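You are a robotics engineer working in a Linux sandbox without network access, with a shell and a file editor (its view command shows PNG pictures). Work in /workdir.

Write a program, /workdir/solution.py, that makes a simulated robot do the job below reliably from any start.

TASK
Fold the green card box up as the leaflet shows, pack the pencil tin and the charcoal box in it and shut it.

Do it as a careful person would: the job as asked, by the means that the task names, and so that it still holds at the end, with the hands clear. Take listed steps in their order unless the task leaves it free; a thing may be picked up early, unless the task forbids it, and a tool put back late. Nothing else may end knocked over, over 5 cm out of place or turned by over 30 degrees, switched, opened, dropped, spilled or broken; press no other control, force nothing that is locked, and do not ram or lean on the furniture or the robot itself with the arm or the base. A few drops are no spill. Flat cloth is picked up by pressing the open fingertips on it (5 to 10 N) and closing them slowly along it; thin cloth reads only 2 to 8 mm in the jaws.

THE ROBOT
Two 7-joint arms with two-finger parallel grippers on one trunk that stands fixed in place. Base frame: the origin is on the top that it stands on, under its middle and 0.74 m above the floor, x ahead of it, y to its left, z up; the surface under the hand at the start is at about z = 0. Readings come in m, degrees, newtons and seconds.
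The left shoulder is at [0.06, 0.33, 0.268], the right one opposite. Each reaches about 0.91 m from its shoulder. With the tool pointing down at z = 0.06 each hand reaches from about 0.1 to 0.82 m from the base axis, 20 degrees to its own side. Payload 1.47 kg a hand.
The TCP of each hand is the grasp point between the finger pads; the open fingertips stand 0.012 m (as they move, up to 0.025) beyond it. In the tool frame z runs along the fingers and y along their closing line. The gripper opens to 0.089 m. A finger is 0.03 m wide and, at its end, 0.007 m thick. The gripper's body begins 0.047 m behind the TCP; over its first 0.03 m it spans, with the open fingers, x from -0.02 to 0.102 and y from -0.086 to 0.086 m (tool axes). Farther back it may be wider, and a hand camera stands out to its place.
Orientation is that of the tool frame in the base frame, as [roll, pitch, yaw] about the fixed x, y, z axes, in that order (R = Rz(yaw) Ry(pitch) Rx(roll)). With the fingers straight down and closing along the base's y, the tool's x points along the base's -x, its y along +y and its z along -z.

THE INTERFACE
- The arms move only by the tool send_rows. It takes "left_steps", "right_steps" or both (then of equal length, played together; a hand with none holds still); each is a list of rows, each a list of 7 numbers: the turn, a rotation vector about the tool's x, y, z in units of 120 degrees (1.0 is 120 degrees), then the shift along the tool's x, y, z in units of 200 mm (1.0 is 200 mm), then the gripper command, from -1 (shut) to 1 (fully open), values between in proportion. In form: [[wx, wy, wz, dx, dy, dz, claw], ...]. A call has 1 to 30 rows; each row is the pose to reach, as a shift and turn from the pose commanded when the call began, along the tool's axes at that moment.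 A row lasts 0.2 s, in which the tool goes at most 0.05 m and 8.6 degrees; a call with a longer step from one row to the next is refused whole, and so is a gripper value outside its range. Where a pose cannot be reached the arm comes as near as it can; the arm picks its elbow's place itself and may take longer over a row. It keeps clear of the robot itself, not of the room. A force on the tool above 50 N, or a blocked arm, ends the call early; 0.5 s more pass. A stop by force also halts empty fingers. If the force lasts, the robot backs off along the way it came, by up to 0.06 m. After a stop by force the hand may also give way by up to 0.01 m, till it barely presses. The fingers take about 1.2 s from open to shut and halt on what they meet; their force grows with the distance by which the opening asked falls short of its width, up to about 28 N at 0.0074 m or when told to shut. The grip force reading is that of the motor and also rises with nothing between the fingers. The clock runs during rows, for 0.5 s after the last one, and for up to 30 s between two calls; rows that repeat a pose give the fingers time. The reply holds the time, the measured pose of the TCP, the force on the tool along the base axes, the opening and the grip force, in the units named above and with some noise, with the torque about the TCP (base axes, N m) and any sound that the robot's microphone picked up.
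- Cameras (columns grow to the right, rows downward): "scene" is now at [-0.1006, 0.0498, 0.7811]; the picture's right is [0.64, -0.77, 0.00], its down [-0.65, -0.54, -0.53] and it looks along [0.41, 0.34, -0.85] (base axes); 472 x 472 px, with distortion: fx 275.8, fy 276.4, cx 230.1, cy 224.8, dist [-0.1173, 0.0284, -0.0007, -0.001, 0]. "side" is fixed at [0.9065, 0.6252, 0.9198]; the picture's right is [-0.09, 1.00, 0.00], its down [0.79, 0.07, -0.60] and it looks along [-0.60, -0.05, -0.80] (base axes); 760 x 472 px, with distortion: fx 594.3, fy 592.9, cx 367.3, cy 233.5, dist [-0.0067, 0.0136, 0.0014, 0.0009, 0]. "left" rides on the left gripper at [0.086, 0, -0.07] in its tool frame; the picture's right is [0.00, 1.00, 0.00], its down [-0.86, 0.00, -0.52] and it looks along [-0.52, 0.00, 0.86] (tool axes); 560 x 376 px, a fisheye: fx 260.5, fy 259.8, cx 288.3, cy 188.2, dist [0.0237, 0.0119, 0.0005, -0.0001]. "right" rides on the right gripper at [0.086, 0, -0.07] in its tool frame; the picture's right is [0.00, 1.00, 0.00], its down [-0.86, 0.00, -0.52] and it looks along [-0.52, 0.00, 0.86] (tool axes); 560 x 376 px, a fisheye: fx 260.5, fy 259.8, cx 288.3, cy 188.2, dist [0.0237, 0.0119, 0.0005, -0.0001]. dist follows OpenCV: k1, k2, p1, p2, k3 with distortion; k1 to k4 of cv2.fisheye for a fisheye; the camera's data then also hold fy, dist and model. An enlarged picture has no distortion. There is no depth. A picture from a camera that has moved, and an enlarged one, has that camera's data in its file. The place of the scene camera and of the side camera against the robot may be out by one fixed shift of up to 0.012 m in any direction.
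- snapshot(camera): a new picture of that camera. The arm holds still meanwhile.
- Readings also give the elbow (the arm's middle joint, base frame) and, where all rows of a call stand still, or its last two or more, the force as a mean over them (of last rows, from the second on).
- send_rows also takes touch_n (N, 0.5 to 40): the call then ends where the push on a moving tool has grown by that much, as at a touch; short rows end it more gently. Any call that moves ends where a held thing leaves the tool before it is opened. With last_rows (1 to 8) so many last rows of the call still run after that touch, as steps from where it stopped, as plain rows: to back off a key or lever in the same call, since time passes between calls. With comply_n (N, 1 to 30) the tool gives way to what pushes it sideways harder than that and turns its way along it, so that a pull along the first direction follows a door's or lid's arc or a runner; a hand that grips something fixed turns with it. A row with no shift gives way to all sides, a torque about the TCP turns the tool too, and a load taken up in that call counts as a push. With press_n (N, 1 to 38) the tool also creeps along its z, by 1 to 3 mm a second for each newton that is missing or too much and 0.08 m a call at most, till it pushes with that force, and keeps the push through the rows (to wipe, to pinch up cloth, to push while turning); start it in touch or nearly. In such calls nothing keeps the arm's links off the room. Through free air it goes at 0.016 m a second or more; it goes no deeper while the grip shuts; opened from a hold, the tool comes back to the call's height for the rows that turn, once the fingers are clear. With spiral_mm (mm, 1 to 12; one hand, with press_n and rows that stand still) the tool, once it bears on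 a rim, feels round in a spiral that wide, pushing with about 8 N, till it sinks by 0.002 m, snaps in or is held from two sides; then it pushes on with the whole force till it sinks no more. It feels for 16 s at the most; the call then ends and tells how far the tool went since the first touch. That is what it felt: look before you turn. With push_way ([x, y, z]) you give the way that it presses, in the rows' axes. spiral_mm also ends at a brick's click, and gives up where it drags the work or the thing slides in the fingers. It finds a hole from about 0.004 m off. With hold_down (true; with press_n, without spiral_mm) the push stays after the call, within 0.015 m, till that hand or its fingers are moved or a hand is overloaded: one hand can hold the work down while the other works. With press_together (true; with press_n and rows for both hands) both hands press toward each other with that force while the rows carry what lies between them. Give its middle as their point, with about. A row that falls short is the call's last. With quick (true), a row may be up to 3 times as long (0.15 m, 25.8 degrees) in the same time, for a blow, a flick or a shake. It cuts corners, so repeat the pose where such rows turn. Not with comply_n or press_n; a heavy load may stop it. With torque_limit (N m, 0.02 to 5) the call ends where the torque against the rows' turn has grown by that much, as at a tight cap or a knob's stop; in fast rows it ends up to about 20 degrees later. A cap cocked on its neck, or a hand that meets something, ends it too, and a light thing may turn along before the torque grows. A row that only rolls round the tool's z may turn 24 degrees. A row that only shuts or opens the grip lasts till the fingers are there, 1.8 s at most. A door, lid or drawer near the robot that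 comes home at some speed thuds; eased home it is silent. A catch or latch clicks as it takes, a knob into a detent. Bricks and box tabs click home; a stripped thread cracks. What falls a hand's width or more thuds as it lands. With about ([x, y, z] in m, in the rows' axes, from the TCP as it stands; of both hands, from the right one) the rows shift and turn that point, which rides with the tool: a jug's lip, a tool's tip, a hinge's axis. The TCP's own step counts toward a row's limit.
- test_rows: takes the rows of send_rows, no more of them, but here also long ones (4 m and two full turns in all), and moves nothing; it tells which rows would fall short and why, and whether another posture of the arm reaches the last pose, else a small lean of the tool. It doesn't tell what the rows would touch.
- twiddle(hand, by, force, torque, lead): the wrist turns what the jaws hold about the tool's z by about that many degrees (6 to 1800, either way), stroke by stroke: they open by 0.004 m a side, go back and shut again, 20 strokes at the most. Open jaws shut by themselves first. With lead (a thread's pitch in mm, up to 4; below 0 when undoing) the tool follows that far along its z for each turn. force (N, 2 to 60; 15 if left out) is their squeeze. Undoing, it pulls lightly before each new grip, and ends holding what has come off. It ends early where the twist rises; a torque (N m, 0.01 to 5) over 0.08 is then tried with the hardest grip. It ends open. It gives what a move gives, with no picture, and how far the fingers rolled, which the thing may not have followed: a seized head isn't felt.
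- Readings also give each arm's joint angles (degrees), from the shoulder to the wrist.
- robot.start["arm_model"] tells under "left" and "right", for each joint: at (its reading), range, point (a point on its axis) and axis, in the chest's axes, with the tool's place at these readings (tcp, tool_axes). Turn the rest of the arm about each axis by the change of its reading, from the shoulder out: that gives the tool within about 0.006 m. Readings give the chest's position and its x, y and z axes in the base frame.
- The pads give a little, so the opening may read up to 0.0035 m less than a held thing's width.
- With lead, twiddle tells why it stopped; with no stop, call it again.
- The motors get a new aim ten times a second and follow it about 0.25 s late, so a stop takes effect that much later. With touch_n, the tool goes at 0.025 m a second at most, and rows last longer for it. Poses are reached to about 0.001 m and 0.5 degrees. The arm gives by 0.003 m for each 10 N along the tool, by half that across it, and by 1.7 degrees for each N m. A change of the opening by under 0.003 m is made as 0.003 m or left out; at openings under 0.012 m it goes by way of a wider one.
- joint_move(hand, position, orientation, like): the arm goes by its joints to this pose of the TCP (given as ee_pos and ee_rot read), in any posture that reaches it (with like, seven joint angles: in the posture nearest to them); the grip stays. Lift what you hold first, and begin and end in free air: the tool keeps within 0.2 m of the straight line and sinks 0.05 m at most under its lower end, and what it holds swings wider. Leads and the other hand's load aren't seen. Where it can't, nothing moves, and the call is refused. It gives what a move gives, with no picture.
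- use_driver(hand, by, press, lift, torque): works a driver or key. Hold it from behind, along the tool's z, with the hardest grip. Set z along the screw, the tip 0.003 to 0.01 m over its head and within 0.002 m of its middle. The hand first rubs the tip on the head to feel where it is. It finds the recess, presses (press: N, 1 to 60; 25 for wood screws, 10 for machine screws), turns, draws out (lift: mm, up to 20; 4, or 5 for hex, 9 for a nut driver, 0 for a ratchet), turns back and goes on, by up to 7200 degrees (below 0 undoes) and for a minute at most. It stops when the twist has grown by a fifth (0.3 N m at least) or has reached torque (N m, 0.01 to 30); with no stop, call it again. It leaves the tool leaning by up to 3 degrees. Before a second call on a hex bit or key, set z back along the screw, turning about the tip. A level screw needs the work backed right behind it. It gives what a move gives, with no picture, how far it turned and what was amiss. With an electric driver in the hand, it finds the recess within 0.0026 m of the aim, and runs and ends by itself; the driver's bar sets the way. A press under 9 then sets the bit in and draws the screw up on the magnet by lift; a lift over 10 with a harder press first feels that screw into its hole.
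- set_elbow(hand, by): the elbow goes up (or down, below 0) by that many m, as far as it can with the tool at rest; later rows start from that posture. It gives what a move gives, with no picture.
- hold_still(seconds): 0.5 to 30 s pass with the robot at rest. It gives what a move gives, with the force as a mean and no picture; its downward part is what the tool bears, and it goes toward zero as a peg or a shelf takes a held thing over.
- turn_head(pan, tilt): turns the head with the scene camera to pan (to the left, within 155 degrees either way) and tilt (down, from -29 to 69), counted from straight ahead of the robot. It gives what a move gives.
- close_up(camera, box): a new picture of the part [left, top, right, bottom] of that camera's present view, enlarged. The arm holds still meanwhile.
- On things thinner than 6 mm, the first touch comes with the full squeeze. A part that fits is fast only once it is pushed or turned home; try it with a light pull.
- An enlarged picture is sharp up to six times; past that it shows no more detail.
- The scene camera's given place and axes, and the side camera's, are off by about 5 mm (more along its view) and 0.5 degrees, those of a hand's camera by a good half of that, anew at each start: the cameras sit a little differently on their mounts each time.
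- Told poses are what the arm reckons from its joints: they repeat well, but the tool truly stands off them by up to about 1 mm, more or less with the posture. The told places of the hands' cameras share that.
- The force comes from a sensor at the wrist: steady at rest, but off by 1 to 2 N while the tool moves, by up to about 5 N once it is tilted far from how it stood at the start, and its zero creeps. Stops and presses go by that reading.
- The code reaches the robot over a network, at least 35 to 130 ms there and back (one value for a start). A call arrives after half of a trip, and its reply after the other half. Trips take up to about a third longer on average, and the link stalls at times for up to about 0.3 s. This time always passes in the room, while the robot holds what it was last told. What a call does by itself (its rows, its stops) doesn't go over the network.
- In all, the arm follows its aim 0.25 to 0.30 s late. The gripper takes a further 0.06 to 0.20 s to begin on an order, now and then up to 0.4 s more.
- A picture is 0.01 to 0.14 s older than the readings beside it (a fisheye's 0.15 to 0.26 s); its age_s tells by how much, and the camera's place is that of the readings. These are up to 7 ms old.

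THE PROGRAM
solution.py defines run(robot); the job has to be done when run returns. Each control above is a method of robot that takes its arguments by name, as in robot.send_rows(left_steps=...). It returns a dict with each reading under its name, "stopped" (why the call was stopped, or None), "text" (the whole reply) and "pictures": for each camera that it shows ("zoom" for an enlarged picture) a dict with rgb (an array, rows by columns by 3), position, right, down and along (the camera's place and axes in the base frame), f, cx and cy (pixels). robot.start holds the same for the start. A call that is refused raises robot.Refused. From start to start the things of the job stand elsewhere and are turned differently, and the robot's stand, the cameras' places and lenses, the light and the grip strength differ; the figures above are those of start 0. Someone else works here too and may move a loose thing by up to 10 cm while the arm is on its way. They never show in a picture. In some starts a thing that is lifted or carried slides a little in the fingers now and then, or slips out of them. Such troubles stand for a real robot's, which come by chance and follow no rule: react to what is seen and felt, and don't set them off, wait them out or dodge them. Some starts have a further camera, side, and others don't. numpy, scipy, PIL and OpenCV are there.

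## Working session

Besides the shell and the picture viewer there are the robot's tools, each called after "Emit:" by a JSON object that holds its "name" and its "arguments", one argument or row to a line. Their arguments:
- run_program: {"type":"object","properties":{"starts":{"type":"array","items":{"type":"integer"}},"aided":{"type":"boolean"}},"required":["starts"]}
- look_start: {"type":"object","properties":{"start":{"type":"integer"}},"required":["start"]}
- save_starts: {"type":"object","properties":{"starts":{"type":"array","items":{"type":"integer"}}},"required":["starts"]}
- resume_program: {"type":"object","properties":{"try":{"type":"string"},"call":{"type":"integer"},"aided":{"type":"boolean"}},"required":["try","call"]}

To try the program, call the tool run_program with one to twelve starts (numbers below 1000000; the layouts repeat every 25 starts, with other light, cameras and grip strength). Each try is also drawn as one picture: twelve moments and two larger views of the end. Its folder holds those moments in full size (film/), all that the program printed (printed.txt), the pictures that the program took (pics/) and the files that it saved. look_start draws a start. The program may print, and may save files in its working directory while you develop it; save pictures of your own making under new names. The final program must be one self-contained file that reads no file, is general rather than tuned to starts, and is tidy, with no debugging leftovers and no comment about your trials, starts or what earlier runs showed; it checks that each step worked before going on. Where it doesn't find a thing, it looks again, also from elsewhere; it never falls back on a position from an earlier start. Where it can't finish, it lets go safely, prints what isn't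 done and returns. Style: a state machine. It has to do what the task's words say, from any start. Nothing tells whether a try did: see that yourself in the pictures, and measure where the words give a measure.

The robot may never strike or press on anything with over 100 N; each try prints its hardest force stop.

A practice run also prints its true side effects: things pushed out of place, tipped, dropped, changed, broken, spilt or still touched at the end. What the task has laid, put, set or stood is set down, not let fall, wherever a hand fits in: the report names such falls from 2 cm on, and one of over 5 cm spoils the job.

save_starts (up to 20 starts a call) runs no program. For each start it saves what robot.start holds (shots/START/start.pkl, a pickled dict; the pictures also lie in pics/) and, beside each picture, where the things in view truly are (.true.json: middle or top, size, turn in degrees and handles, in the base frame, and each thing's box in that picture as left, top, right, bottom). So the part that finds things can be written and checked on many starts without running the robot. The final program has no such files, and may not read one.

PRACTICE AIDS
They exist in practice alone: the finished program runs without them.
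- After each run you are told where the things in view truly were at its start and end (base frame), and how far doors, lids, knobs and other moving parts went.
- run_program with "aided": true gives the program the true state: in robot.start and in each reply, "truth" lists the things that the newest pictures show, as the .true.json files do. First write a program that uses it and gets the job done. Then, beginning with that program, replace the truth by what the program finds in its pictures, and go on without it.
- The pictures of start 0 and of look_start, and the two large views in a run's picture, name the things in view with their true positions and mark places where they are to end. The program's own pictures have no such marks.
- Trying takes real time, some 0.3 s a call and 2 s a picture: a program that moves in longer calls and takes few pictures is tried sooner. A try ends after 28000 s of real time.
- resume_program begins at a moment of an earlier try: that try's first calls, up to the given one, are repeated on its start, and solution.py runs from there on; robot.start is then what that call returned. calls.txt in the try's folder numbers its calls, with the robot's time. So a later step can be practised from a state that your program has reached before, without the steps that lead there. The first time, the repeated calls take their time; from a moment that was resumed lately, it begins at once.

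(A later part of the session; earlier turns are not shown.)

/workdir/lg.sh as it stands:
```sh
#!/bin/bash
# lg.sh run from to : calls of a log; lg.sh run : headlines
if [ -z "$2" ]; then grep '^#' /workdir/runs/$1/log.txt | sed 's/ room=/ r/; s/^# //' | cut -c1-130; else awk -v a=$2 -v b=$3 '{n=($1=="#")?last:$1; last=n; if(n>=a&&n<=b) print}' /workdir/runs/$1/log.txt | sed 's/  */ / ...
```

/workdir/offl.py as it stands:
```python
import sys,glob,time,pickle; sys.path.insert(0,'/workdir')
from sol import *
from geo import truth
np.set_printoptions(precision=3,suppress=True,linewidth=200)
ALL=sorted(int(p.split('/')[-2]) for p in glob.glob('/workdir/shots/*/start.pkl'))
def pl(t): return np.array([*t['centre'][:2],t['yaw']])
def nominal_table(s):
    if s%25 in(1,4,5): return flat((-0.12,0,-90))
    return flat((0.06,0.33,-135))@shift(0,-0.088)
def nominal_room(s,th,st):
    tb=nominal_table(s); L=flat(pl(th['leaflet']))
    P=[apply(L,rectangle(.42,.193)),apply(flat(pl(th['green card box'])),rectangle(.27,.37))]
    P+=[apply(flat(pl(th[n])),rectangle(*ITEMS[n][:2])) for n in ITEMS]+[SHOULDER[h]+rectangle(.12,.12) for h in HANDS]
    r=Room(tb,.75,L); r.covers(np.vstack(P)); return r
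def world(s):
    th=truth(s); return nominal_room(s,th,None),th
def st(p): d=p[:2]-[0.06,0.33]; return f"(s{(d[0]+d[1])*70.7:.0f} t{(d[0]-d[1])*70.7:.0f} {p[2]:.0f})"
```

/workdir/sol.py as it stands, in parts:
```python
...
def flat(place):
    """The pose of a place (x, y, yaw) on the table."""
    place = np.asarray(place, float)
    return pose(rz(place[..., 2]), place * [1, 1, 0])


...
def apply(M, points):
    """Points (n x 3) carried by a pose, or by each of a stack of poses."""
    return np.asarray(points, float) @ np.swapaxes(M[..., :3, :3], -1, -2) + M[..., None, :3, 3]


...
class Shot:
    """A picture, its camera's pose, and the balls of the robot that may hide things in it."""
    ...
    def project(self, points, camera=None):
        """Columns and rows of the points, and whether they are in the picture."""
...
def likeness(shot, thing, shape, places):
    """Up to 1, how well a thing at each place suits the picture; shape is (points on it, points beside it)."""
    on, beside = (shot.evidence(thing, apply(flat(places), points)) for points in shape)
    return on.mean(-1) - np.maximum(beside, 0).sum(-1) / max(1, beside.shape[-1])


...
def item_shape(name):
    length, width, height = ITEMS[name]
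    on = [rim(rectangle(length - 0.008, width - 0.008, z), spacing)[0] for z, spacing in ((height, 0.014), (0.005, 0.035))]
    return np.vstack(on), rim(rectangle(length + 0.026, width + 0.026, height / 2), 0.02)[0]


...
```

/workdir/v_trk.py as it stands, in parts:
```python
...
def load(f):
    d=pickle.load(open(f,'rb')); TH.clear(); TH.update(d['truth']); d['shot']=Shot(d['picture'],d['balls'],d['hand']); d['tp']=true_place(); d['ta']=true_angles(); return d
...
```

View /workdir/runs/070_start10/film.png

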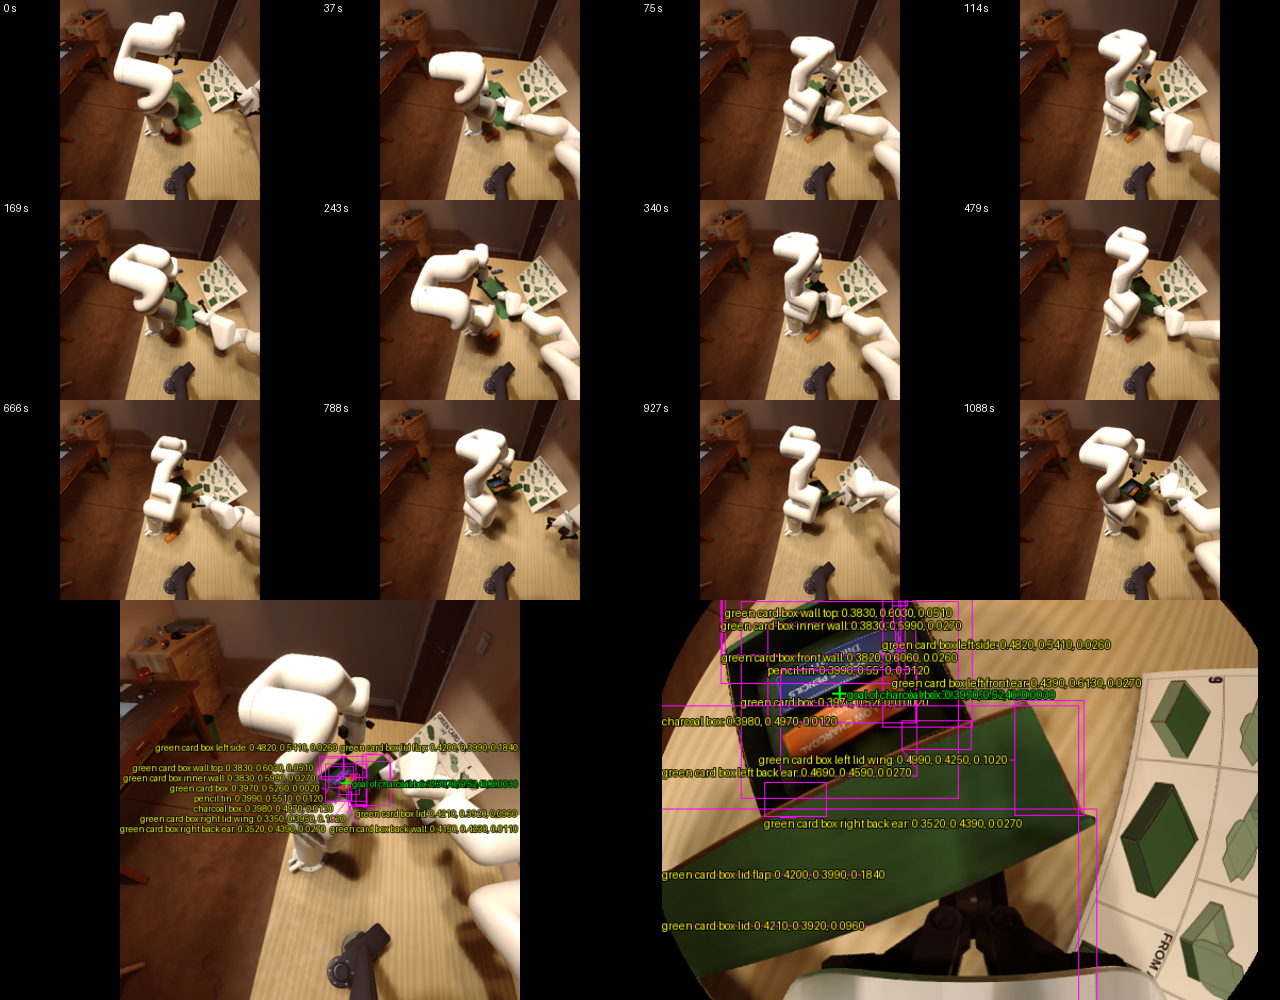

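```bash
cd /workdir; ./lg.sh 070_start10 401 459 150 | grep -v ' snap '
```

```text
 401 trk l (416,464,167.0) n=153 f=0.80 sd=0.6,0.15 0s
 401 ERR (-4,1,-0.1) LW+6 WT+13 RFE-10 IW-14 LFE-6 LS+4 RBE+5 RW-4
# 401 t=807 crease [lid] v0 by right room=24 at (416,464,167.0)
 402 t=813 travel<approach:849 l tip=[-1.1 -133.2 102.9] F=[0.5 0.2 -0.2] w=0.0 
 403 t=814 hold travel<approach:849 l tip=[-0.8 -133.3 102.8] F=[0.3 -0. -0.2] w=0.0 
 404 trk l (413,464,167.3) n=135 f=0.71 sd=0.5,0.26 0s
 404 ERR (-0,2,0.2) WT+12 RFE-10 IW-14 LFE-8 L-4 BW-8 RBE+4 RW-7
 405 t=815 approach<lid:1403 l tip=[-0.3 -133.8 102.8] F=[0.2 0.6 0.2] w=0.0 
 406 t=819 lid:1630 l tip=[-0.2 -124.1 32.8] F=[0.5 0.1 0.1] w=0.0 
 407 t=831 travel<approach:849 r tip=[-30.7 294.4 223.1] F=[0.3 -0.2 -0.7] w=0.0 O=[0 0 0] 
 408 t=834 travel<approach:849 r tip=[-0.4 211. 84.] F=[0.5 0.3 -0.7] w=0.0 O=[0 0 0] BW=42
 410 trk lr (414,469,167.2) n=186 f=0.52 sd=0.4,0.19 1s
 410 trk r (415,469,167.6) n=113 f=0.49 sd=1.0,0.25 0s
 411 t=841 travel<view:849 r tip=[3.6 219.1 174.4] F=[0.5 -0.2 -1.] w=0.0 O=[0 0 0] 
 412 t=844 travel<view:849 r tip=[17.4 126.9 186.4] F=[0. 1.6 4.1] w=0.0 O=[0 -1 0] F=93 L=25
 413 t=845 set_ travel<view:849 !!right hand out of reach, appro row 1
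 414 t=846 hold travel<view:849 r tip=[17.5 126.9 186.3] F=[0.2 1.6 4.1] w=0.0 O=[0 -2 0] 
 415 t=847 travel<view:849 r tip=[17.5 126.7 183.6] F=[0.9 1.8 4.7] w=0.0 O=[0 -2 0] F=96 L=31
 416 trk lrr (414,469,167.3) n=221 f=0.42 sd=0.4,0.15 2s
 416 trk r (417,493,165.0) n=110 f=0.59 sd=1.7,0.27 0s
 417 t=854 travel<view:849 r tip=[-33.9 71.9 92.9] F=[0.7 -0.3 -0.7] w=0.0 O=[0 0 0] BW=9 F=62 L=34
 418 t=855 hold travel<view:849 r tip=[-34.1 71.8 93.] F=[0.6 -0.3 -0.8] w=0.0 O=[1 0 0] 
 419 t=856 travel<view:849 r tip=[-33.7 70.3 98.6] F=[0.4 -0.4 -1.] w=0.0 O=[0 0 0] 
 420 trk rr (420,491,168.5) n=207 f=0.48 sd=0.5,0.17 1s
 420 trk r (417,465,168.5) n=63 f=0.50 sd=1.5,0.21 0s
 421 t=862 travel<view:849 r tip=[56.4 145.6 147.3] F=[0.1 -0.3 -0.9] w=0.0 el=51 O=[1 0 0] 
 422 t=864 travel<view:849 r tip=[71.7 159.4 157.4] F=[0.4 -0.5 -0.9] w=0.0 el=58 O=[1 0 0] 
 423 t=865 set_ travel<view:849 !!right hand out of reach, appro row 1
 424 trk rrr (421,483,167.8) n=301 f=0.45 sd=1.0,0.19 1s
 424 trk r (424,488,167.5) n=288 f=0.71 sd=0.9,0.21 1s
 424 ERR (-3,2,-1.1) F+4 LW-5 FW-6 WT+6 RFE-10 IW-89 LFE-8 L-10 BW+9 RBE+6
# TROUBLE at 424 in crease: something has been moved
 425 t=868 let_go<recover:1958 l tip=[5.6 -97.9 97.6] F=[0.3 -0. -0.1] w=0.0 
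 426 t=869 let_go<recover:1958 r tip=[77.9 184.9 157.3] F=[0.5 -0.1 -0.9] w=0.0 O=[0 0 0] 
 428 trk lr (423,489,168.4) n=419 f=0.74 sd=0.4,0.14 L=31~1.6(23, 2) 0s
 428 ERR (-1,1,-0.2) RFE-8 IW-90 LFE-8 RBE+4
# 428 t=869 shift_box [lid] v0 by right room=24 at (423,489,168.4) -> (403,469,168.4)
 429 t=876 travel<approach:849 l tip=[86.4 0.1 90.] F=[0.2 0. 0.5] w=34.8 
 431 trk lr (424,488,168.3) n=406 f=0.73 sd=0.6,0.11 0s
 431 ERR (-2,1,-0.2) WT+6 IW-93 LFE-5
 432 t=877 approach<take_wall:1403 l tip=[86.5 0.1 89.7] F=[0. 0.4 0.2] w=34.8 
 433 t=880 take_wall<slide:1652 l tip=[86. 0.1 30.7] F=[0.4 0.4 0.1] w=34.8 
 434 t=882 take_wall<slide:1655 l tip=[86.1 0.1 30.4] F=[0.9 0.4 0.2] w=2.9 
 435 t=884 slide<shift_box:1681 l tip=[86. 0.1 30.1] F=[0.5 0.4 0.4] w=2.9 
 436 t=887 leave_wall<slide:1662 l tip=[86. 0.1 30.2] F=[0.1 0.1 0.3] w=34.8 
 437 t=888 leave_wall<slide:1663 l tip=[85.8 -0.3 96.3] F=[0.3 -0.1 -0.2] w=34.8 
 439 trk lr (405,469,168.4) n=419 f=0.80 sd=0.5,0.11 0s
 439 ERR (-2,-0,-1.1) WT+6 IW-94 LFE-5
# 439 t=888 crease [lid] v0 by right room=24 at (405,469,168.4)
 440 t=891 give_way<make_room:829 r tip=[-12.1 282.3 175.1] F=[0.9 -0.2 -1.2] w=0.0 
 441 t=895 travel<approach:849 l tip=[-0.2 -133.1 102.4] F=[0.2 0. -0.1] w=0.0 
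 442 t=896 hold travel<approach:849 l tip=[-0.2 -133.1 102.4] F=[0.3 0.4 0.] w=0.0 
 443 t=898 travel<approach:849 l tip=[-0.7 -134.2 103.6] F=[0.1 -0.2 0.1] w=0.0 
 445 trk lr (403,469,168.7) n=354 f=0.80 sd=0.4,0.09 0s
 445 ERR (-0,0,-0.0) WT+4 IW-94 LFE-5
 446 t=899 approach<lid:1403 l tip=[0.4 -134.1 103.4] F=[0.3 0.2 0.2] w=0.0 
 447 t=903 lid:1630 l tip=[0.1 -124.4 33.6] F=[0.7 0.1 0.1] w=0.0 
 448 t=906 travel<approach:849 r tip=[-0.4 230.7 35.8] F=[0.5 -0.7 -0.9] w=0.0 O=[1 0 0] BW=7 L=32
 449 t=907 hold travel<approach:849 r tip=[-0.4 231. 35.1] F=[0.6 -0.3 -0.9] w=0.0 O=[1 0 0] 
 451 trk lr (406,480,168.5) n=170 f=0.63 sd=0.4,0.11 1s
 451 ERR (0,2,0.2) WT+6 RFE-7 IW-94 LFE-7
 452 t=909 approach<lid:1403 r tip=[-0.5 231. 34.3] F=[0.5 -0.3 -1.4] w=0.0 O=[0 0 0] 
 453 t=910 lid:1634 l tip=[0.1 -99.9 34.4] F=[0.4 -3. 0.1] w=0.0 BW=2 FW=90 L=41
 454 t=917 swing<lid:1627 r tip=[-2.6 32. 118.4] F=[3.8 33.1 32.2] w=0.0 O=[-3 -23 -4] BW=67 LBE=121 LW=89 L=60 RBE=110 RFE=91 RW=88
 455 t=918 swing<lid:1627 r tip=[-2.7 31.2 119.1] F=[1.3 3.2 0.3] w=0.0 O=[0 -3 0] BW=68 LBE=124 L=59 RBE=115 STOP row 3 (right hand): the force on th
# TROUBLE at 455 in crease: the right arm was stopped: stopped in row 3 (right hand): the force on the tool passed its limit at 51 N (the readings are
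 456 t=919 let_go<recover:1958 l tip=[0.4 -114. 96.9] F=[0.1 0.3 0.2] w=0.0 FW=90 LBE=111 RBE=111 RFE=90
 457 t=920 let_go<recover:1958 r tip=[-2.5 30.7 118.8] F=[0.4 0.5 0.3] w=0.0 O=[0 0 0] 
 459 trk lr (414,479,167.9) n=152 f=0.57 sd=0.5,0.16 L=9~4.6(1, 4) 2s
 459 trk r (415,483,167.9) n=131 f=0.69 sd=0.3,0.19 L=36~0.8(25, 15) 1s
 459 ERR (-8,16,-0.2) LW+7 FW-4 WT-68 RFE-8 RS-8 IW-94 LFE-6 LS+6 L-22 BW+23 RBE-32 LBE-27 RW+4
# 459 t=920 shift_box [lid] v0 by right room=24 at (415,483,167.9) -> (415,463,167.9)
```

```bash
cd /workdir; for s in 0 2 7 10; do echo == $s; grep ERR runs/070_start$s/log.txt | grep -v item | awk '{$2=""; printf "%s |", $0}' | sed 's/  */ /g' | cut -c1-2600; echo; done
```

```text
== 0
8 (-2,0,0.1) c(1,-8,1.2) |10 (-1,1,0.2) c(1,-8,1.2) |18 (-1,1,0.1) c(1,-8,1.2) |24 (1,1,0.4) c(1,-8,1.2) |32 (-0,0,0.2) c(1,-8,1.2) |46 (-0,1,0.3) RFE+11 c(1,-8,1.2) |51 (0,1,0.2) RFE+10 c(1,-8,1.2) |54 (1,1,0.2) RFE+11 c(1,-8,1.2) |62 (0,1,1.1) RFE+12 c(1,-8,1.2) |65 (0,1,1.1) RFE+13 c(1,-8,1.2) |75 (1,1,0.2) c(1,-8,1.2) |90 (0,-0,0.3) LFE+19 c(1,-8,1.2) |95 (-0,1,0.3) LFE+19 RW-4 c(1,-8,1.2) |102 (1,1,0.3) LFE+19 |113 (0,1,0.2) LFE+19 |122 (-0,1,-0.2) LFE+19 |133 (1,1,-0.1) LFE+19 |142 (-0,0,-0.1) |149 (-1,0,-0.3) |157 (-0,0,-0.4) |166 (-0,-0,-0.4) |175 (-1,-0,0.2) |184 (-0,1,0.1) |190 (-1,0,0.3) |201 (0,1,0.3) |210 (0,1,-0.4) |216 (-1,0,-0.6) |225 (-0,1,0.1) |230 (-0,1,0.1) |253 (-0,1,0.1) |260 (-1,0,0.1) |287 (-2,-0,0.0) |292 (-1,-0,0.1) RW-4 |298 (-1,-0,-0.4) WT+4 |305 (-1,1,-0.0) WT+6 |309 (1,1,0.3) WT+6 |316 (0,1,0.1) WT+6 |329 (0,1,0.3) WT+6 |336 (0,0,0.2) WT+6 |349 (0,0,0.2) WT+6 |358 (-0,0,-0.1) FW-4 WT+4 |364 (-2,-0,0.1) WT+8 IW-4 |371 (-1,1,0.2) WT+12 IW-6 |376 (-1,1,-0.0) WT+14 IW-6 |383 (-2,-0,-0.1) WT+14 IW-6 c(1,-8,-3.0) |398 (-1,-1,-0.2) WT+14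 IW-6 c(1,-8,-3.0) |403 (-1,1,-0.1) WT+17 IW-6 c(1,-8,-3.0) |406 (-3,1,0.1) RFE-9 WT+19 IW-7 c(1,-8,-3.0) |413 (-3,1,0.0) RFE-9 WT+22 IW-10 c(1,-8,-3.0) |415 (-2,1,0.1) RFE-9 WT+24 IW-12 c(1,-8,-3.0) |422 (-1,1,0.2) RFE-8 WT+22 IW-12 c(1,-8,-3.0) |435 (-1,1,0.1) BW-47 RFE-9 WT+23 IW-11 c(1,-8,-3.0) |446 (-0,1,0.2) RFE-11 WT+25 IW-13 LW+4 F-5 c(1,-8,-3.0) |467 (5,0,1.5) RFE-11 WT+25 IW-13 LW-37 F-6 c(-5,-2,0.0) |493 (-2,2,-0.6) FW-5 RFE-13 WT+31 IW-15 LW-37 F-6 |504 (-1,2,0.1) RFE-9 WT+27 IW-18 F-6 |511 (-1,1,-0.3) RFE-9 WT+27 IW-17 |525 (-4,2,-0.2) FW-4 RFE-9 WT+30 LS+5 IW-22 LFE-4 |

== 2
13 (0,-1,-0.1) |19 (0,-1,-0.2) p(-6,-3,-1.3) |30 (-0,-1,-0.1) p(-6,-3,-1.3) |44 (-1,-1,-0.1) RFE+22 RBE+23 p(-6,-3,-1.3) |49 (0,-1,-0.2) RFE+17 p(-6,-3,-1.3) |70 (0,-1,0.0) RFE+17 |78 (-0,-1,-0.1) RFE+17 LW+4 |83 (-0,-1,-0.1) RFE+17 |91 (-0,-1,-0.2) RFE+17 |111 (-1,-1,-0.1) |116 (-1,-1,-0.2) F-4 |120 (-1,-1,-0.1) F-4 |127 (-0,-2,0.1) |136 (0,-1,-0.4) |141 (-0,-1,-0.5) |150 (-1,-0,-0.1) |158 (-0,-0,-0.1) c(-5,1,6.8) |165 (-0,-1,-0.2) c(4,-4,-0.7) |175 (-1,-1,-0.2) c(4,-4,-0.7) |184 (-0,-1,-0.8) c(4,-4,-0.7) |188 (0,-2,-0.7) c(4,-4,-0.7) |197 (0,-1,-0.0) c(4,-4,-0.7) |201 (1,-0,-0.1) c(4,-4,-0.7) |224 (1,-1,-0.0) WT+4 IW-4 c(4,-4,-0.7) |229 (1,-1,0.1) WT+7 IW-5 LFE-6 c(4,-4,-0.7) |235 (-2,-1,-0.4) WT+8 IW-5 LFE-6 |242 (-2,-1,-0.2) WT+10 IW-6 RFE-4 LFE-6 |247 (-1,-1,-0.3) WT+12 IW-7 LFE-6 |256 (-1,-1,-0.2) WT+12 IW-7 LFE-6 |269 (-1,0,-0.1) WT+12 IW-7 LFE-6 |273 (0,-1,0.0) WT+12 IW-7 LFE-6 |287 (-0,-0,-0.1) WT+12 IW-7 LFE-6 |292 (-0,-1,-0.2) FW-7 WT+8 IW-7 LFE-5 |296 (1,-1,-0.1) FW-4 WT+7 IW-7 LFE-5 |304 (1,1,-0.0) FW-4 WT+7 IW-7 LFE-5 |317 (1,-0,-0.1) FW-5 WT+6 IW-7 LFE-6 |325 (0,-0,-0.3) FW-5 WT+9 IW-8 LFE-5 p(5,-3,-0.3) |331 (-2,-0,-0.5) WT+12 IW-9 RFE-9 LFE-5 p(5,-3,-0.3) |339 (-3,-0,-0.4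) WT+14 IW-9 RFE-8 LFE-5 p(5,-3,-0.3) |343 (-1,-0,-0.2) WT+17 IW-10 RFE-8 LFE-5 p(5,-3,-0.3) |350 (1,-1,-0.0) WT+15 IW-11 RFE-9 LFE-5 F-4 p(5,-3,-0.3) |363 (-2,-1,-0.2) WT+16 IW-11 RFE-7 LFE-5 BW-47 p(5,-3,-0.3) |395 (9,9,1.7) WT+16 IW-11 RFE-7 LFE-5 p(5,-3,-0.3) |408 (-0,-0,0.2) WT+19 IW-12 RFE-10 RS-5 LFE-5 LS+10 RBE+4 RW-9 |419 (1,2,0.1) FW-5 WT+20 IW-9 RFE-10 RS-6 LFE-5 LS+11 BW+4 RBE+5 L-6 RW-9 |429 (-3,0,-0.2) FW-4 WT+24 IW-12 RFE-12 LFE-5 LS+9 BW+5 RBE+5 L-7 RW-4 |478 (1,1,0.6) WT+39 IW-27 RFE-11 RS+5 LFE-11 BW-7 RBE+4 L+8 RW+23 |489 (-2,0,-0.4) FW+8 WT+40 IW-27 RFE-10 RS+6 LFE-11 BW-6 RBE+4 L+8 RW+26 |501 (-0,2,-0.1) WT+33 IW-32 RFE-13 LFE-12 |508 (0,2,-0.3) WT+33 IW-32 RFE-13 LFE-12 |522 (-0,1,-0.0) WT+35 IW-34 RFE-12 LFE-12 |

== 7
13 (-0,-1,0.0) |24 (-0,2,-0.0) LBE-4 |34 (-1,1,0.0) |51 (0,0,0.2) |59 (0,-0,0.2) |64 (0,1,0.2) |74 (-0,-0,0.1) |88 (-0,0,0.3) RFE+22 RBE+24 |93 (-1,-0,-0.1) RFE+22 |96 (-1,-0,-0.1) RFE+21 |104 (-0,0,1.0) RFE+18 |107 (-0,-0,1.0) RFE+16 |117 (-0,-0,0.0) RFE+16 RW-4 |132 (-0,1,-0.1) LFE+15 RW-5 |137 (-0,1,-0.0) LFE+14 RW-5 |141 (-1,1,0.0) LFE+14 RW-4 |148 (-1,1,-0.1) LFE+14 |157 (-1,1,-0.8) RS+4 LFE+14 |165 (-1,-0,-0.7) LFE+14 |174 (-1,-0,0.0) LFE+14 |179 (-0,0,0.1) LFE+14 |184 (-0,0,0.0) |192 (0,0,-0.0) |201 (-1,0,-0.1) |205 (-1,0,-0.3) |214 (-1,1,-0.0) |218 (-1,1,0.1) |246 (-1,2,0.2) WT+7 |252 (-1,2,0.1) RFE-8 WT+10 LFE-6 |256 (-1,0,-0.3) RFE-6 WT+10 LFE-6 c(5,1,1.2) |263 (-3,1,-0.3) RFE-6 WT+12 LFE-6 c(5,1,1.2) |267 (-2,1,-0.1) RFE-6 WT+12 IW-4 LFE-6 c(5,1,1.2) |276 (-0,0,-0.1) RFE-6 WT+12 IW-4 LFE-6 c(5,1,1.2) |291 (-0,1,0.3) RFE-6 WT+12 IW-4 LFE-6 c(5,1,1.2) |296 (-0,1,0.2) RFE-6 WT+12 IW-4 LFE-6 c(5,1,1.2) |309 (-0,0,0.0) RFE-6 WT+12 IW-4 LFE-6 c(5,1,1.2) |314 (0,1,0.0) RFE-6 WT+9 FW-6 LFE-6 c(5,1,1.2) |319 (-0,1,0.2) RFE-6 WT+6 LFE-6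 c(5,1,1.2) |327 (-1,0,-0.0) RFE-6 WT+8 LFE-5 c(5,1,1.2) |332 (-1,0,-0.0) RFE-5 WT+11 IW-4 LFE-5 c(5,1,1.2) |340 (-0,-0,0.1) RFE-5 WT+11 IW-4 LFE-5 c(5,1,1.2) |355 (-1,0,-0.1) RFE-5 WT+9 IW-4 LFE-5 c(5,1,1.2) |362 (-1,1,-0.2) RFE-5 WT+13 IW-5 LFE-5 c(5,1,1.2) |367 (-0,0,0.0) RFE-5 WT+15 IW-5 LFE-5 RW+4 c(5,1,1.2) |374 (1,1,0.2) RFE-5 WT+4 IW-8 LFE-5 c(5,1,1.2) |387 (-3,1,-0.5) RFE-5 WT+5 IW-7 LFE-5 BW-49 c(5,1,1.2) |398 (-2,2,-0.3) RFE-5 WT+6 IW-7 LFE-5 c(5,1,1.2) |443 (-2,2,-0.2) RFE-5 WT+8 IW-9 LFE-5 |454 (-2,2,-0.0) RFE-7 WT+5 IW-10 LFE-7 |462 (-2,2,-0.1) RFE-7 IW-12 LFE-6 LW+5 F-4 |466 (-1,0,-0.0) RFE-7 IW-13 LFE-6 LW+5 F-5 |472 (-0,1,-0.0) RFE-6 IW-13 LFE-8 LW+4 |486 (-1,2,-0.4) RFE-5 IW-13 LFE-8 BW-4 LW+4 |

== 10
7 (-2,1,-0.1) c(8,6,0.0) |11 (-0,0,0.1) c(8,6,0.0) |18 (-1,0,0.0) c(8,6,0.0) |32 (0,-2,-0.1) RFE+21 RBE+5 c(8,6,0.0) |36 (0,-0,-0.1) RFE+21 c(8,6,0.0) |51 (-0,1,0.1) c(8,6,0.0) |56 (0,1,0.1) c(8,6,0.0) |61 (1,1,0.1) F-4 |68 (0,1,0.2) c(12,-3,-1.8) |77 (1,1,-0.7) RS+4 c(12,-3,-1.8) |82 (0,1,-0.7) |86 (-0,0,-0.9) |94 (0,1,0.6) |98 (0,0,0.5) c(8,1,0.3) |105 (1,1,0.8) c(13,-4,4.2) |114 (0,1,0.7) c(13,-4,4.2) |119 (0,1,0.6) c(13,-4,4.2) |126 (1,0,0.1) c(-4,-4,0.3) |134 (0,1,0.0) c(-4,-4,0.3) |143 (0,1,-0.3) c(-4,-4,0.3) |148 (0,1,-0.4) c(-4,-4,0.3) |157 (-0,1,0.0) c(-4,-4,0.3) |161 (-0,1,0.1) c(-4,-4,0.3) |187 (-0,1,0.1) WT+10 IW-9 c(-4,-4,0.3) |193 (0,1,0.1) WT+16 IW-8 LFE-4 c(-4,-4,0.3) |198 (0,1,0.0) WT+16 IW-8 LFE-4 c(-4,-4,0.3) |208 (-0,2,-0.1) WT+16 IW-8 LFE-4 c(-4,-4,0.3) |221 (-0,1,-0.1) WT+16 IW-8 LFE-4 c(-4,-4,0.3) |226 (0,0,0.1) FW-4 WT+17 IW-9 LFE-4 c(-4,-4,0.3) |231 (1,0,-0.0) WT+21 IW-11 LFE-4 c(-4,-4,0.3) |239 (0,1,0.5) WT+25 IW-13 LFE-8 c(-4,-4,0.3) |242 (-1,1,0.5) WT+25 IW-15 LFE-8 c(-4,-4,0.3) |251 (-0,1,0.2) WT+25 IW-15 LFE-8 |266 (-0,1,0.3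) WT+25 IW-15 LFE-8 |271 (-1,1,0.1) FW-4 WT+26 IW-15 LFE-8 |276 (0,1,0.3) FW-4 WT+26 IW-15 LFE-8 |285 (-1,-1,0.0) FW-4 WT+26 IW-15 LFE-7 |298 (-2,-1,0.2) FW-5 WT+26 IW-15 LFE-7 |303 (-1,0,0.1) FW-11 WT+14 IW-12 LFE-8 |308 (-1,1,-0.0) RFE-6 IW-10 LFE-6 |315 (-1,-2,0.1) FW+7 RFE-6 IW-11 LFE-6 |328 (-3,0,-0.1) LW+5 WT+5 RFE-5 IW-10 LFE-5 BW-47 LBE-5 |340 (-3,0,-0.3) LW+6 WT+5 RFE-6 IW-11 LFE-6 |386 (-3,2,-0.9) LW+6 FW-4 WT+7 RFE-6 IW-12 LFE-6 LS+4 |394 (-3,1,0.0) LW+5 WT+10 RFE-9 IW-13 LFE-6 LS+4 RBE+4 |401 (-4,1,-0.1) LW+6 WT+13 RFE-10 IW-14 LFE-6 LS+4 RBE+5 RW-4 |404 (-0,2,0.2) WT+12 RFE-10 IW-14 LFE-8 L-4 BW-8 RBE+4 RW-7 |424 (-3,2,-1.1) F+4 LW-5 FW-6 WT+6 RFE-10 IW-89 LFE-8 L-10 BW+9 RBE+6 |428 (-1,1,-0.2) RFE-8 IW-90 LFE-8 RBE+4 |431 (-2,1,-0.2) WT+6 IW-93 LFE-5 |439 (-2,-0,-1.1) WT+6 IW-94 LFE-5 |445 (-0,0,-0.0) WT+4 IW-94 LFE-5 |451 (0,2,0.2) WT+6 RFE-7 IW-94 LFE-7 |459 (-8,16,-0.2) LW+7 FW-4 WT-68 RFE-8 RS-8 IW-94 LFE-6 LS+6 L-22 BW+23 RBE-32 LBE-27 RW+4 |466 (-5,-4,-0.0) LW+7 WT-72 RS-4 IW-96 LFE-4 LS+7 L+56 BW+72 RBE-11 LBE-7 |474 (-1,-6,0.1) F+10 LW+7 FW+5 WT-71 IW+24 L+53 BW+70 RBE-8 LBE-8 |479 (-4,-0,-0.2) F+14 LW+10 WT-68 RFE-5 IW+23 LFE-5 L+55 BW-19 LBE-4 |487 (-2,-1,0.6) F+19 LW+7 FW+4 WT-68 RFE-4 IW+23 LFE-4 L+52 BW+73 |490 (-1,-1,0.8) F+20 LW+7 FW+4 WT-68 RFE-5 IW+23 LFE-4 L+50 BW+74 |
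```

```bash
cd /workdir; ./lg.sh 070_start7 14 50 120 | grep -v ' snap '; echo; ./lg.sh 070_start0 446 470 120 | grep -v ' snap '; echo; ./lg.sh 070_start2 363 428 120 | grep -v ' snap '
```

```text
 14 t=28 travel<pick:849 l tip=[-12.3 -283.5 126.] F=[-0.3 -0. -0.1] w=80.0 
 15 t=29 travel<pick:849 l tip=[-24.5 -302.6 102.4] F=[-0.2 0.1 0.1] w=80.0 
 16 item p none
 16 item p none
 17 t=34 travel<view:849 l tip=[-37.2 -251.5 104.9] F=[0.3 -0.1 -0.4] w=80.0 el=44 
 18 t=35 travel<view:849 l tip=[-37.7 -248.3 105.2] F=[-0.2 0.1 0.4] w=80.0 el=45 
 19 t=36 set_ travel<view:849 !!left hand out of reach, approa row 1
 20 item p (555,573,67.5) ERR (1,-2,1.5) z=9 tilt=0
# TROUBLE at 20 in clear: the pencil tin has been moved
 21 t=37 let_go<recover:1958 l tip=[-37.9 -248.3 105.3] F=[-0.1 -0.1 -0.3] w=80.0 el=45 
 22 t=38 let_go<recover:1958 r tip=[-41.6 38.7 116.7] F=[-0.1 -0.1 -0.1] w=88.7 
 24 trk lr (318,382,133.2) n=274 f=0.84 sd=0.4,0.11 0s
 24 ERR (-0,2,-0.0) LBE-4
# 24 t=38 clear pencil tin [right side] v0 by left room=24 at (318,382,133.2) -> (398,482,133.2)
 25 t=44 travel<pick:849 l tip=[-23.6 -302.9 102.3] F=[0.1 0.3 -0.2] w=80.0 el=81 
 26 t=45 set_ travel<pick:849 !!left hand out of reach, approa row 1
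 27 t=46 set_ travel<pick:849 !!left hand out of reach, approa row 1
 28 item p none
 28 item p none
 29 t=52 travel<view:849 l tip=[-29.2 -247.9 108.5] F=[-0.1 -0.1 -0.4] w=80.0 
 30 item p (555,572,67.5) ERR (1,-2,1.5) z=9 tilt=0
# TROUBLE at 30 in clear: the pencil tin has been moved
 31 t=53 let_go<recover:1958 l tip=[-29.1 -247.8 108.5] F=[-0.1 -0.1 -0.2] w=80.0 
 32 t=54 let_go<recover:1958 r tip=[-41.6 35.5 116.7] F=[-0.3 -0. -0.2] w=88.7 
 34 trk lr (320,383,133.2) n=380 f=0.89 sd=0.3,0.09 0s
 34 ERR (-1,1,0.0)
# 34 t=54 clear pencil tin [right side] v0 by left room=24 at (320,383,133.2) -> (410,463,133.2)
 35 t=60 travel<pick:849 l tip=[-23.1 -301. 101.9] F=[0.1 0.2 -0.1] w=80.0 
 36 item p (558,572,63.9) ERR (0,1,-2.1) z=9 tilt=0
 37 t=62 pick<park:1733 l tip=[-24.4 -302.5 68.1] F=[-0.1 0.2 -0.1] w=68.5 
 38 t=64 pick<park:1734 l tip=[-25.2 -303.1 8.3] F=[0.4 0.1 -0.4] w=68.5 
 39 t=67 pick<park:1736 l tip=[-25. -303.3 4.5] F=[0.1 0.9 2.3] w=44.0 
 40 t=68 pick<park:1740 l tip=[-24.4 -302.6 43.1] F=[-0.3 0.1 -0.7] w=44.0 
 41 t=73 travel<put:849 l tip=[159.9 -260.6 44.4] F=[-0.1 0.1 -1.1] w=44.0 
 42 t=74 travel<put:849 l tip=[189.6 -246.8 44.1] F=[-0.1 0.1 -0.7] w=44.0 
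 43 t=77 set_down<put:1749 l tip=[188.6 -246.6 4.6] F=[-0.2 0.3 0.3] w=44.0 
 44 t=79 set_down<put:1755 l tip=[188.6 -246.6 6.4] F=[-0.1 0.1 -0.2] w=56.1 
 45 t=80 set_down<put:1756 l tip=[188.8 -246.6 66.2] F=[-0.1 0.2 -0.2] w=56.1 
 46 t=82 set_down<put:1757 l tip=[188.7 -246.8 72.3] F=[-0.1 0.2 -0.2] w=80.0 
# 46 t=82 shift_box [right side] v0 by left room=24 at (320,383,133.2) -> (410,463,133.2)
 47 t=87 give_way<make_room:829 r tip=[-168.5 102.9 187.5] F=[0.1 0.1 -0.3] w=88.7 
 48 t=92 travel<approach:849 l tip=[23. -57.4 79.5] F=[-0.1 -0. 0.] w=60.1 
 49 t=93 travel<approach:849 l tip=[0.9 20.5 83.2] F=[-0.1 -0.1 0.1] w=60.1 

 446 trk lr (355,490,155.7) n=191 f=0.77 sd=0.3,0.12 0s
 446 ERR (-0,1,0.2) RFE-11 WT+25 IW-13 LW+4 F-5 c(1,-8,-3.0)
 447 t=850 approach<put_in_box:1403 l tip=[0.7 -22.9 77.8] F=[-0.1 -1. -0.8] w=44.1 
 448 t=855 set_down<put_in_box:1749 l tip=[0.4 -23. 6.4] F=[-0.3 -0.6 0.3] w=44.1 
 449 t=856 set_down<put_in_box:1755 l tip=[0.4 -23. 8.2] F=[-0.1 -0.8 -0.1] w=56.0 
 450 t=858 set_down<put_in_box:1756 l tip=[0.4 -22.8 99.1] F=[-0.3 -1. -0.3] w=56.0 
 451 t=860 set_down<put_in_box:1757 l tip=[0.3 -22.9 105.4] F=[-0.3 -0.8 -0.2] w=80.1 
 452 item p (362,511,155.7) ERR (-2,-1,-0.3) z=12 tilt=0
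# 452 t=860 pack [charcoal box] v0 by left room=24 at (355,490,155.7)
 453 t=867 give_way<make_room:829 r tip=[-128. 271. 176.] F=[-0.1 -0.2 0.6] w=0.0 el=61 
 454 t=868 set_ give_way<make_room:829 !!right hand out of reach, appro row 1
 455 t=869 set_ give_way<make_room:829 !!right hand out of reach, appro row 1
 456 t=876 give_way<make_room:829 r tip=[-179.6 452.5 178.7] F=[-0.1 -0.2 0.7] w=0.0 
 457 t=877 give_way<make_room:829 r tip=[-187.7 550.8 176.] F=[-0.3 -0.3 0.7] w=0.0 
 458 t=878 hold give_way<make_room:829 r tip=[-187.7 550.5 176.1] F=[-0.2 -0.3 0.7] w=0.0 
 459 t=879 give_way<make_room:829 r tip=[-188.7 551. 176.1] F=[0.1 -0. 0.6] w=0.0 
 460 t=882 travel<pick:849 l tip=[-71.9 175.7 233.7] F=[-0.2 -0.7 0.] w=80.1 
 461 t=886 travel<pick:849 l tip=[1.5 379.3 202.2] F=[-0.5 -0.4 -0.2] w=80.1 
 462 t=888 travel<pick:849 l tip=[110.3 391.6 106.5] F=[-1. -0.3 -0.4] w=80.1 
 463 t=889 set_ travel<pick:849 !!left hand out of reach, approa row 1
 464 item c none
 464 item c (87,175,90.0) ERR (-5,-2,0.0) z=9 tilt=0
# TROUBLE at 464 in pack: the charcoal box has been moved
 465 t=890 let_go<recover:1958 l tip=[111. 391.5 106.8] F=[-0.5 -0.2 -0.4] w=80.1 
 466 t=891 let_go<recover:1958 r tip=[-188.7 551. 176.1] F=[0.1 -0.2 0.5] w=0.0 
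 467 trk l (351,493,157.0) n=68 f=1.00 sd=2.2,0.62 0s
 467 ERR (5,0,1.5) RFE-11 WT+25 IW-13 LW-37 F-6 c(-5,-2,0.0)
# 467 t=891 pack [charcoal box] v0 by left room=24 at (351,493,157.0)
 468 t=896 travel<pick:849 l tip=[117.6 397.6 106.6] F=[-0.4 -0.7 -0.4] w=80.1 
 469 t=897 set_ travel<pick:849 !!left hand out of reach, approa row 1
 470 item c (87,175,90.0) ERR (-5,-2,0.0) z=9 tilt=0

 363 trk lr (421,474,167.6) n=278 f=0.77 sd=0.5,0.11 BW=43~0.8(22, 10) 1s
 363 ERR (-2,-1,-0.2) WT+16 IW-11 RFE-7 LFE-5 BW-47 p(5,-3,-0.3)
# OK back wall 43 true 90
# 363 t=705 pack [pencil tin] v0 by left room=24 at (421,474,167.6)
 364 t=710 travel<pick:849 l tip=[-185.8 -73. 103.8] F=[0.1 0.3 0.3] w=79.4 BW=44
 365 t=712 travel<pick:849 l tip=[-309. -45.2 102.3] F=[0.3 0.3 0.6] w=79.4 
 366 item p none
 366 item p none
 367 t=716 travel<view:849 l tip=[-260.7 -25. 89.7] F=[0.4 0.3 0.4] w=79.4 
 368 item p none
 369 t=721 travel<view:849 l tip=[-270.8 -175.1 127.5] F=[0.1 -0.1 0.2] w=79.4 el=60 
 370 t=722 set_ travel<view:849 !!left hand out of reach, approa row 1
 371 t=723 set_ travel<view:849 !!left hand out of reach, approa row 1
 372 item p none
 373 t=728 travel<view:849 l tip=[-343. -38. 126.3] F=[0.7 0.2 0.] w=79.4 
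 374 item p none
 375 t=733 travel<view:849 l tip=[-100.8 -77.2 152.6] F=[0.3 0.3 0.2] w=79.4 
 376 t=735 travel<view:849 l tip=[2.4 -86. 146.6] F=[0.4 0.5 0.5] w=79.4 
 377 t=736 set_ travel<view:849 !!left hand out of reach, approa row 1
 378 t=737 hold travel<view:849 l tip=[2.1 -85.8 147.] F=[0.3 0.6 0.6] w=79.4 
 379 t=738 travel<view:849 l tip=[2.2 -86.6 148.1] F=[0.2 0.4 0.3] w=79.4 
 380 item p none
 381 t=742 travel<view:849 l tip=[129.8 -136.4 98.4] F=[0.5 0. 0.2] w=79.4 el=45 
 382 t=743 set_ travel<view:849 !!left hand out of reach, approa row 1
 383 item p none
 384 t=749 travel<view:849 r tip=[25. 468.2 79.3] F=[0.4 -0.1 0.1] w=0.0 el=53 
 385 t=750 set_ travel<view:849 !!right hand out of reach, appro row 1
 386 item p none
 387 t=763 travel<view:849 l tip=[264.6 -261.4 213.9] F=[0.2 0.5 0.5] w=79.4 el=80 
 388 t=766 travel<view:849 l tip=[279.4 -19.5 144.7] F=[0.3 0.3 0.5] w=79.4 el=170 
 389 t=767 travel<view:849 l tip=[278.3 10.1 131.] F=[0.4 0.5 0.3] w=79.4 el=171 
 390 t=768 set_ travel<view:849 !!left hand out of reach, approa row 1
 391 t=770 set_ travel<view:849 !!left hand out of reach, approa row 1
# TROUBLE at 392 in pack: the pencil tin is not to be seen
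 393 t=770 let_go<recover:1958 l tip=[278.1 10.5 131.4] F=[0.1 0.3 0.1] w=79.4 
 394 t=771 let_go<recover:1958 r tip=[24.6 467.7 95.2] F=[0.9 -0.4 0.] w=0.0 el=53 
 395 trk r (408,467,169.7) n=60 f=0.92 sd=1.8,0.88 0s
 395 ERR (9,9,1.7) WT+16 IW-11 RFE-7 LFE-5 p(5,-3,-0.3)
# 395 t=771 pack [pencil tin] v0 by left room=24 at (408,467,169.7)
 396 t=775 travel<pick:849 l tip=[55.8 -98.1 131.1] F=[0.3 0.3 0.3] w=79.4 
 397 t=778 travel<pick:849 l tip=[-191.2 -37.8 125.] F=[0. 0.3 0.3] w=79.4 el=48 
 398 t=780 travel<pick:849 l tip=[-321.8 -43.1 100.8] F=[0. 0. 0.3] w=79.4 el=44 
 399 t=781 set_ travel<pick:849 !!left hand out of reach, approa row 1
 400 item p (730,452,86.7) ERR (4,-1,-0.3) z=9 tilt=0
 401 t=782 pick<pack:1733 l tip=[-319.3 -42.4 68.8] F=[0.4 0.2 0.3] w=67.9 
 402 t=785 pick<pack:1734 l tip=[-319.4 -42.6 8.] F=[0. 0.3 0.2] w=67.9 
 403 t=788 pick<pack:1736 l tip=[-319.3 -42.6 3.4] F=[-0.1 0.4 0.3] w=44.1 
 404 t=789 pick<pack:1740 l tip=[-318.6 -42.3 42.6] F=[0.4 0.6 -0.5] w=44.1 
 405 t=794 travel<approach:849 l tip=[-120.3 -63.4 86.6] F=[0. 0.3 -0.1] w=44.1 
 406 t=796 travel<approach:849 l tip=[-0.3 -22.3 76.7] F=[0.4 0.2 -0.3] w=44.1 
 408 trk lr (419,474,168.2) n=150 f=0.73 sd=0.5,0.17 0s
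 408 ERR (-0,-0,0.2) WT+19 IW-12 RFE-10 RS-5 LFE-5 LS+10 RBE+4 RW-9
# TROUBLE at 408 in pack: something has been moved
 409 t=797 unload<let_go:1789 l tip=[9.7 -12.8 76.6] F=[0.4 0.5 -0.4] w=44.1 
 410 t=800 travel<put:849 l tip=[-170.1 -40.4 75.] F=[-0. 0.2 0.] w=44.1 
 411 t=803 travel<put:849 l tip=[-308.7 -41.6 43.8] F=[0.1 0.6 -0.3] w=44.1 
 412 t=806 set_down<put:1749 l tip=[-309. -41.9 3.5] F=[0.2 0.2 0.6] w=44.1 
 413 t=808 set_down<put:1755 l tip=[-308.9 -41.8 5.2] F=[0.3 0.4 0.5] w=56.0 
 414 t=809 set_down<put:1756 l tip=[-309. -42.3 65.4] F=[0.1 0.4 0.2] w=56.0 
 415 t=811 set_down<put:1757 l tip=[-309.1 -42.4 71.9] F=[0.2 0.4 0.2] w=80.1 
 416 t=812 let_go<recover:1958 l tip=[-308. -41.7 104.2] F=[0.3 0.2 0.3] w=80.1 
 417 t=813 let_go<recover:1958 r tip=[27.6 466.9 95.3] F=[0.8 -0.3 -0.1] w=0.0 el=53 
 419 trk lr (418,472,168.1) n=182 f=0.81 sd=0.7,0.38 0s
 419 ERR (1,2,0.1) FW-5 WT+20 IW-9 RFE-10 RS-6 LFE-5 LS+11 BW+4 RBE+5 L-6 RW-9
# 419 t=813 pack [pencil tin] v0 by left room=24 at (418,472,168.1)
 420 t=816 travel<pick:849 l tip=[-309.6 -45.3 102.5] F=[0. 0.3 0.4] w=80.1 
 421 item p (730,452,86.7) ERR (3,0,-0.3) z=9 tilt=0
 422 t=817 pick<pack:1733 l tip=[-310.1 -45.4 68.3] F=[0.2 0.4 0.2] w=67.9 
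 423 t=820 pick<pack:1734 l tip=[-309.9 -45.4 8.5] F=[0.2 0.5 0.2] w=67.9 
 424 t=822 pick<pack:1736 l tip=[-309.8 -45.4 4.1] F=[0.5 0.6 0.5] w=44.1 
 425 t=824 pick<pack:1740 l tip=[-309.6 -44.8 43.7] F=[0. 0.4 -0.4] w=44.1 
 426 t=828 travel<approach:849 l tip=[-118.1 -43.3 82.1] F=[0.4 0.5 0.] w=44.1 
 427 t=831 travel<approach:849 l tip=[0.2 -23.5 76.9] F=[0.4 -0. -0.2] w=44.1 
```

```bash
cd /workdir; cat > v_itm.py <<'EOF'
"""draw item shots: v_itm.py run:n ..."""
from offl import *
out=[]
for a in sys.argv[1:]:
    r,n=a.split(':'); d=pickle.load(open(f'runs/{r}/itm_{int(n):03d}.pkl','rb')); _,pic,balls,hand,cam=d['shots'][-1]
    s=Shot(pic,balls,hand); s.camera=cam; name=d['name']; t=pl(d['truth'][name]); on,be=item_shape(name)
    print(a,name,'true score',likeness(s,name,(on,be),t[None]))
    im=pic['rgb'].copy(); ch=np.dstack([(s.charts[name]+1)*127]*3).astype(np.uint8).copy()
    for P,c in((on,(0,255,0)),(be,(255,0,0))):
        for p in s.project(apply(flat(t),P))[0]: cv2.circle(ch,tuple(p.astype(int).tolist()),2,c,-1)
    out.append(np.hstack([im,ch]))
cv2.imwrite('/tmp/a.png',np.vstack(out)[...,::-1])
EOF
python v_itm.py 070_start7:16 070_start2:366 070_start0:464
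```

```text
070_start7:16 pencil tin true score [0.564]
070_start2:366 pencil tin true score [0.641]
070_start0:464 charcoal box true score [0.654]
```

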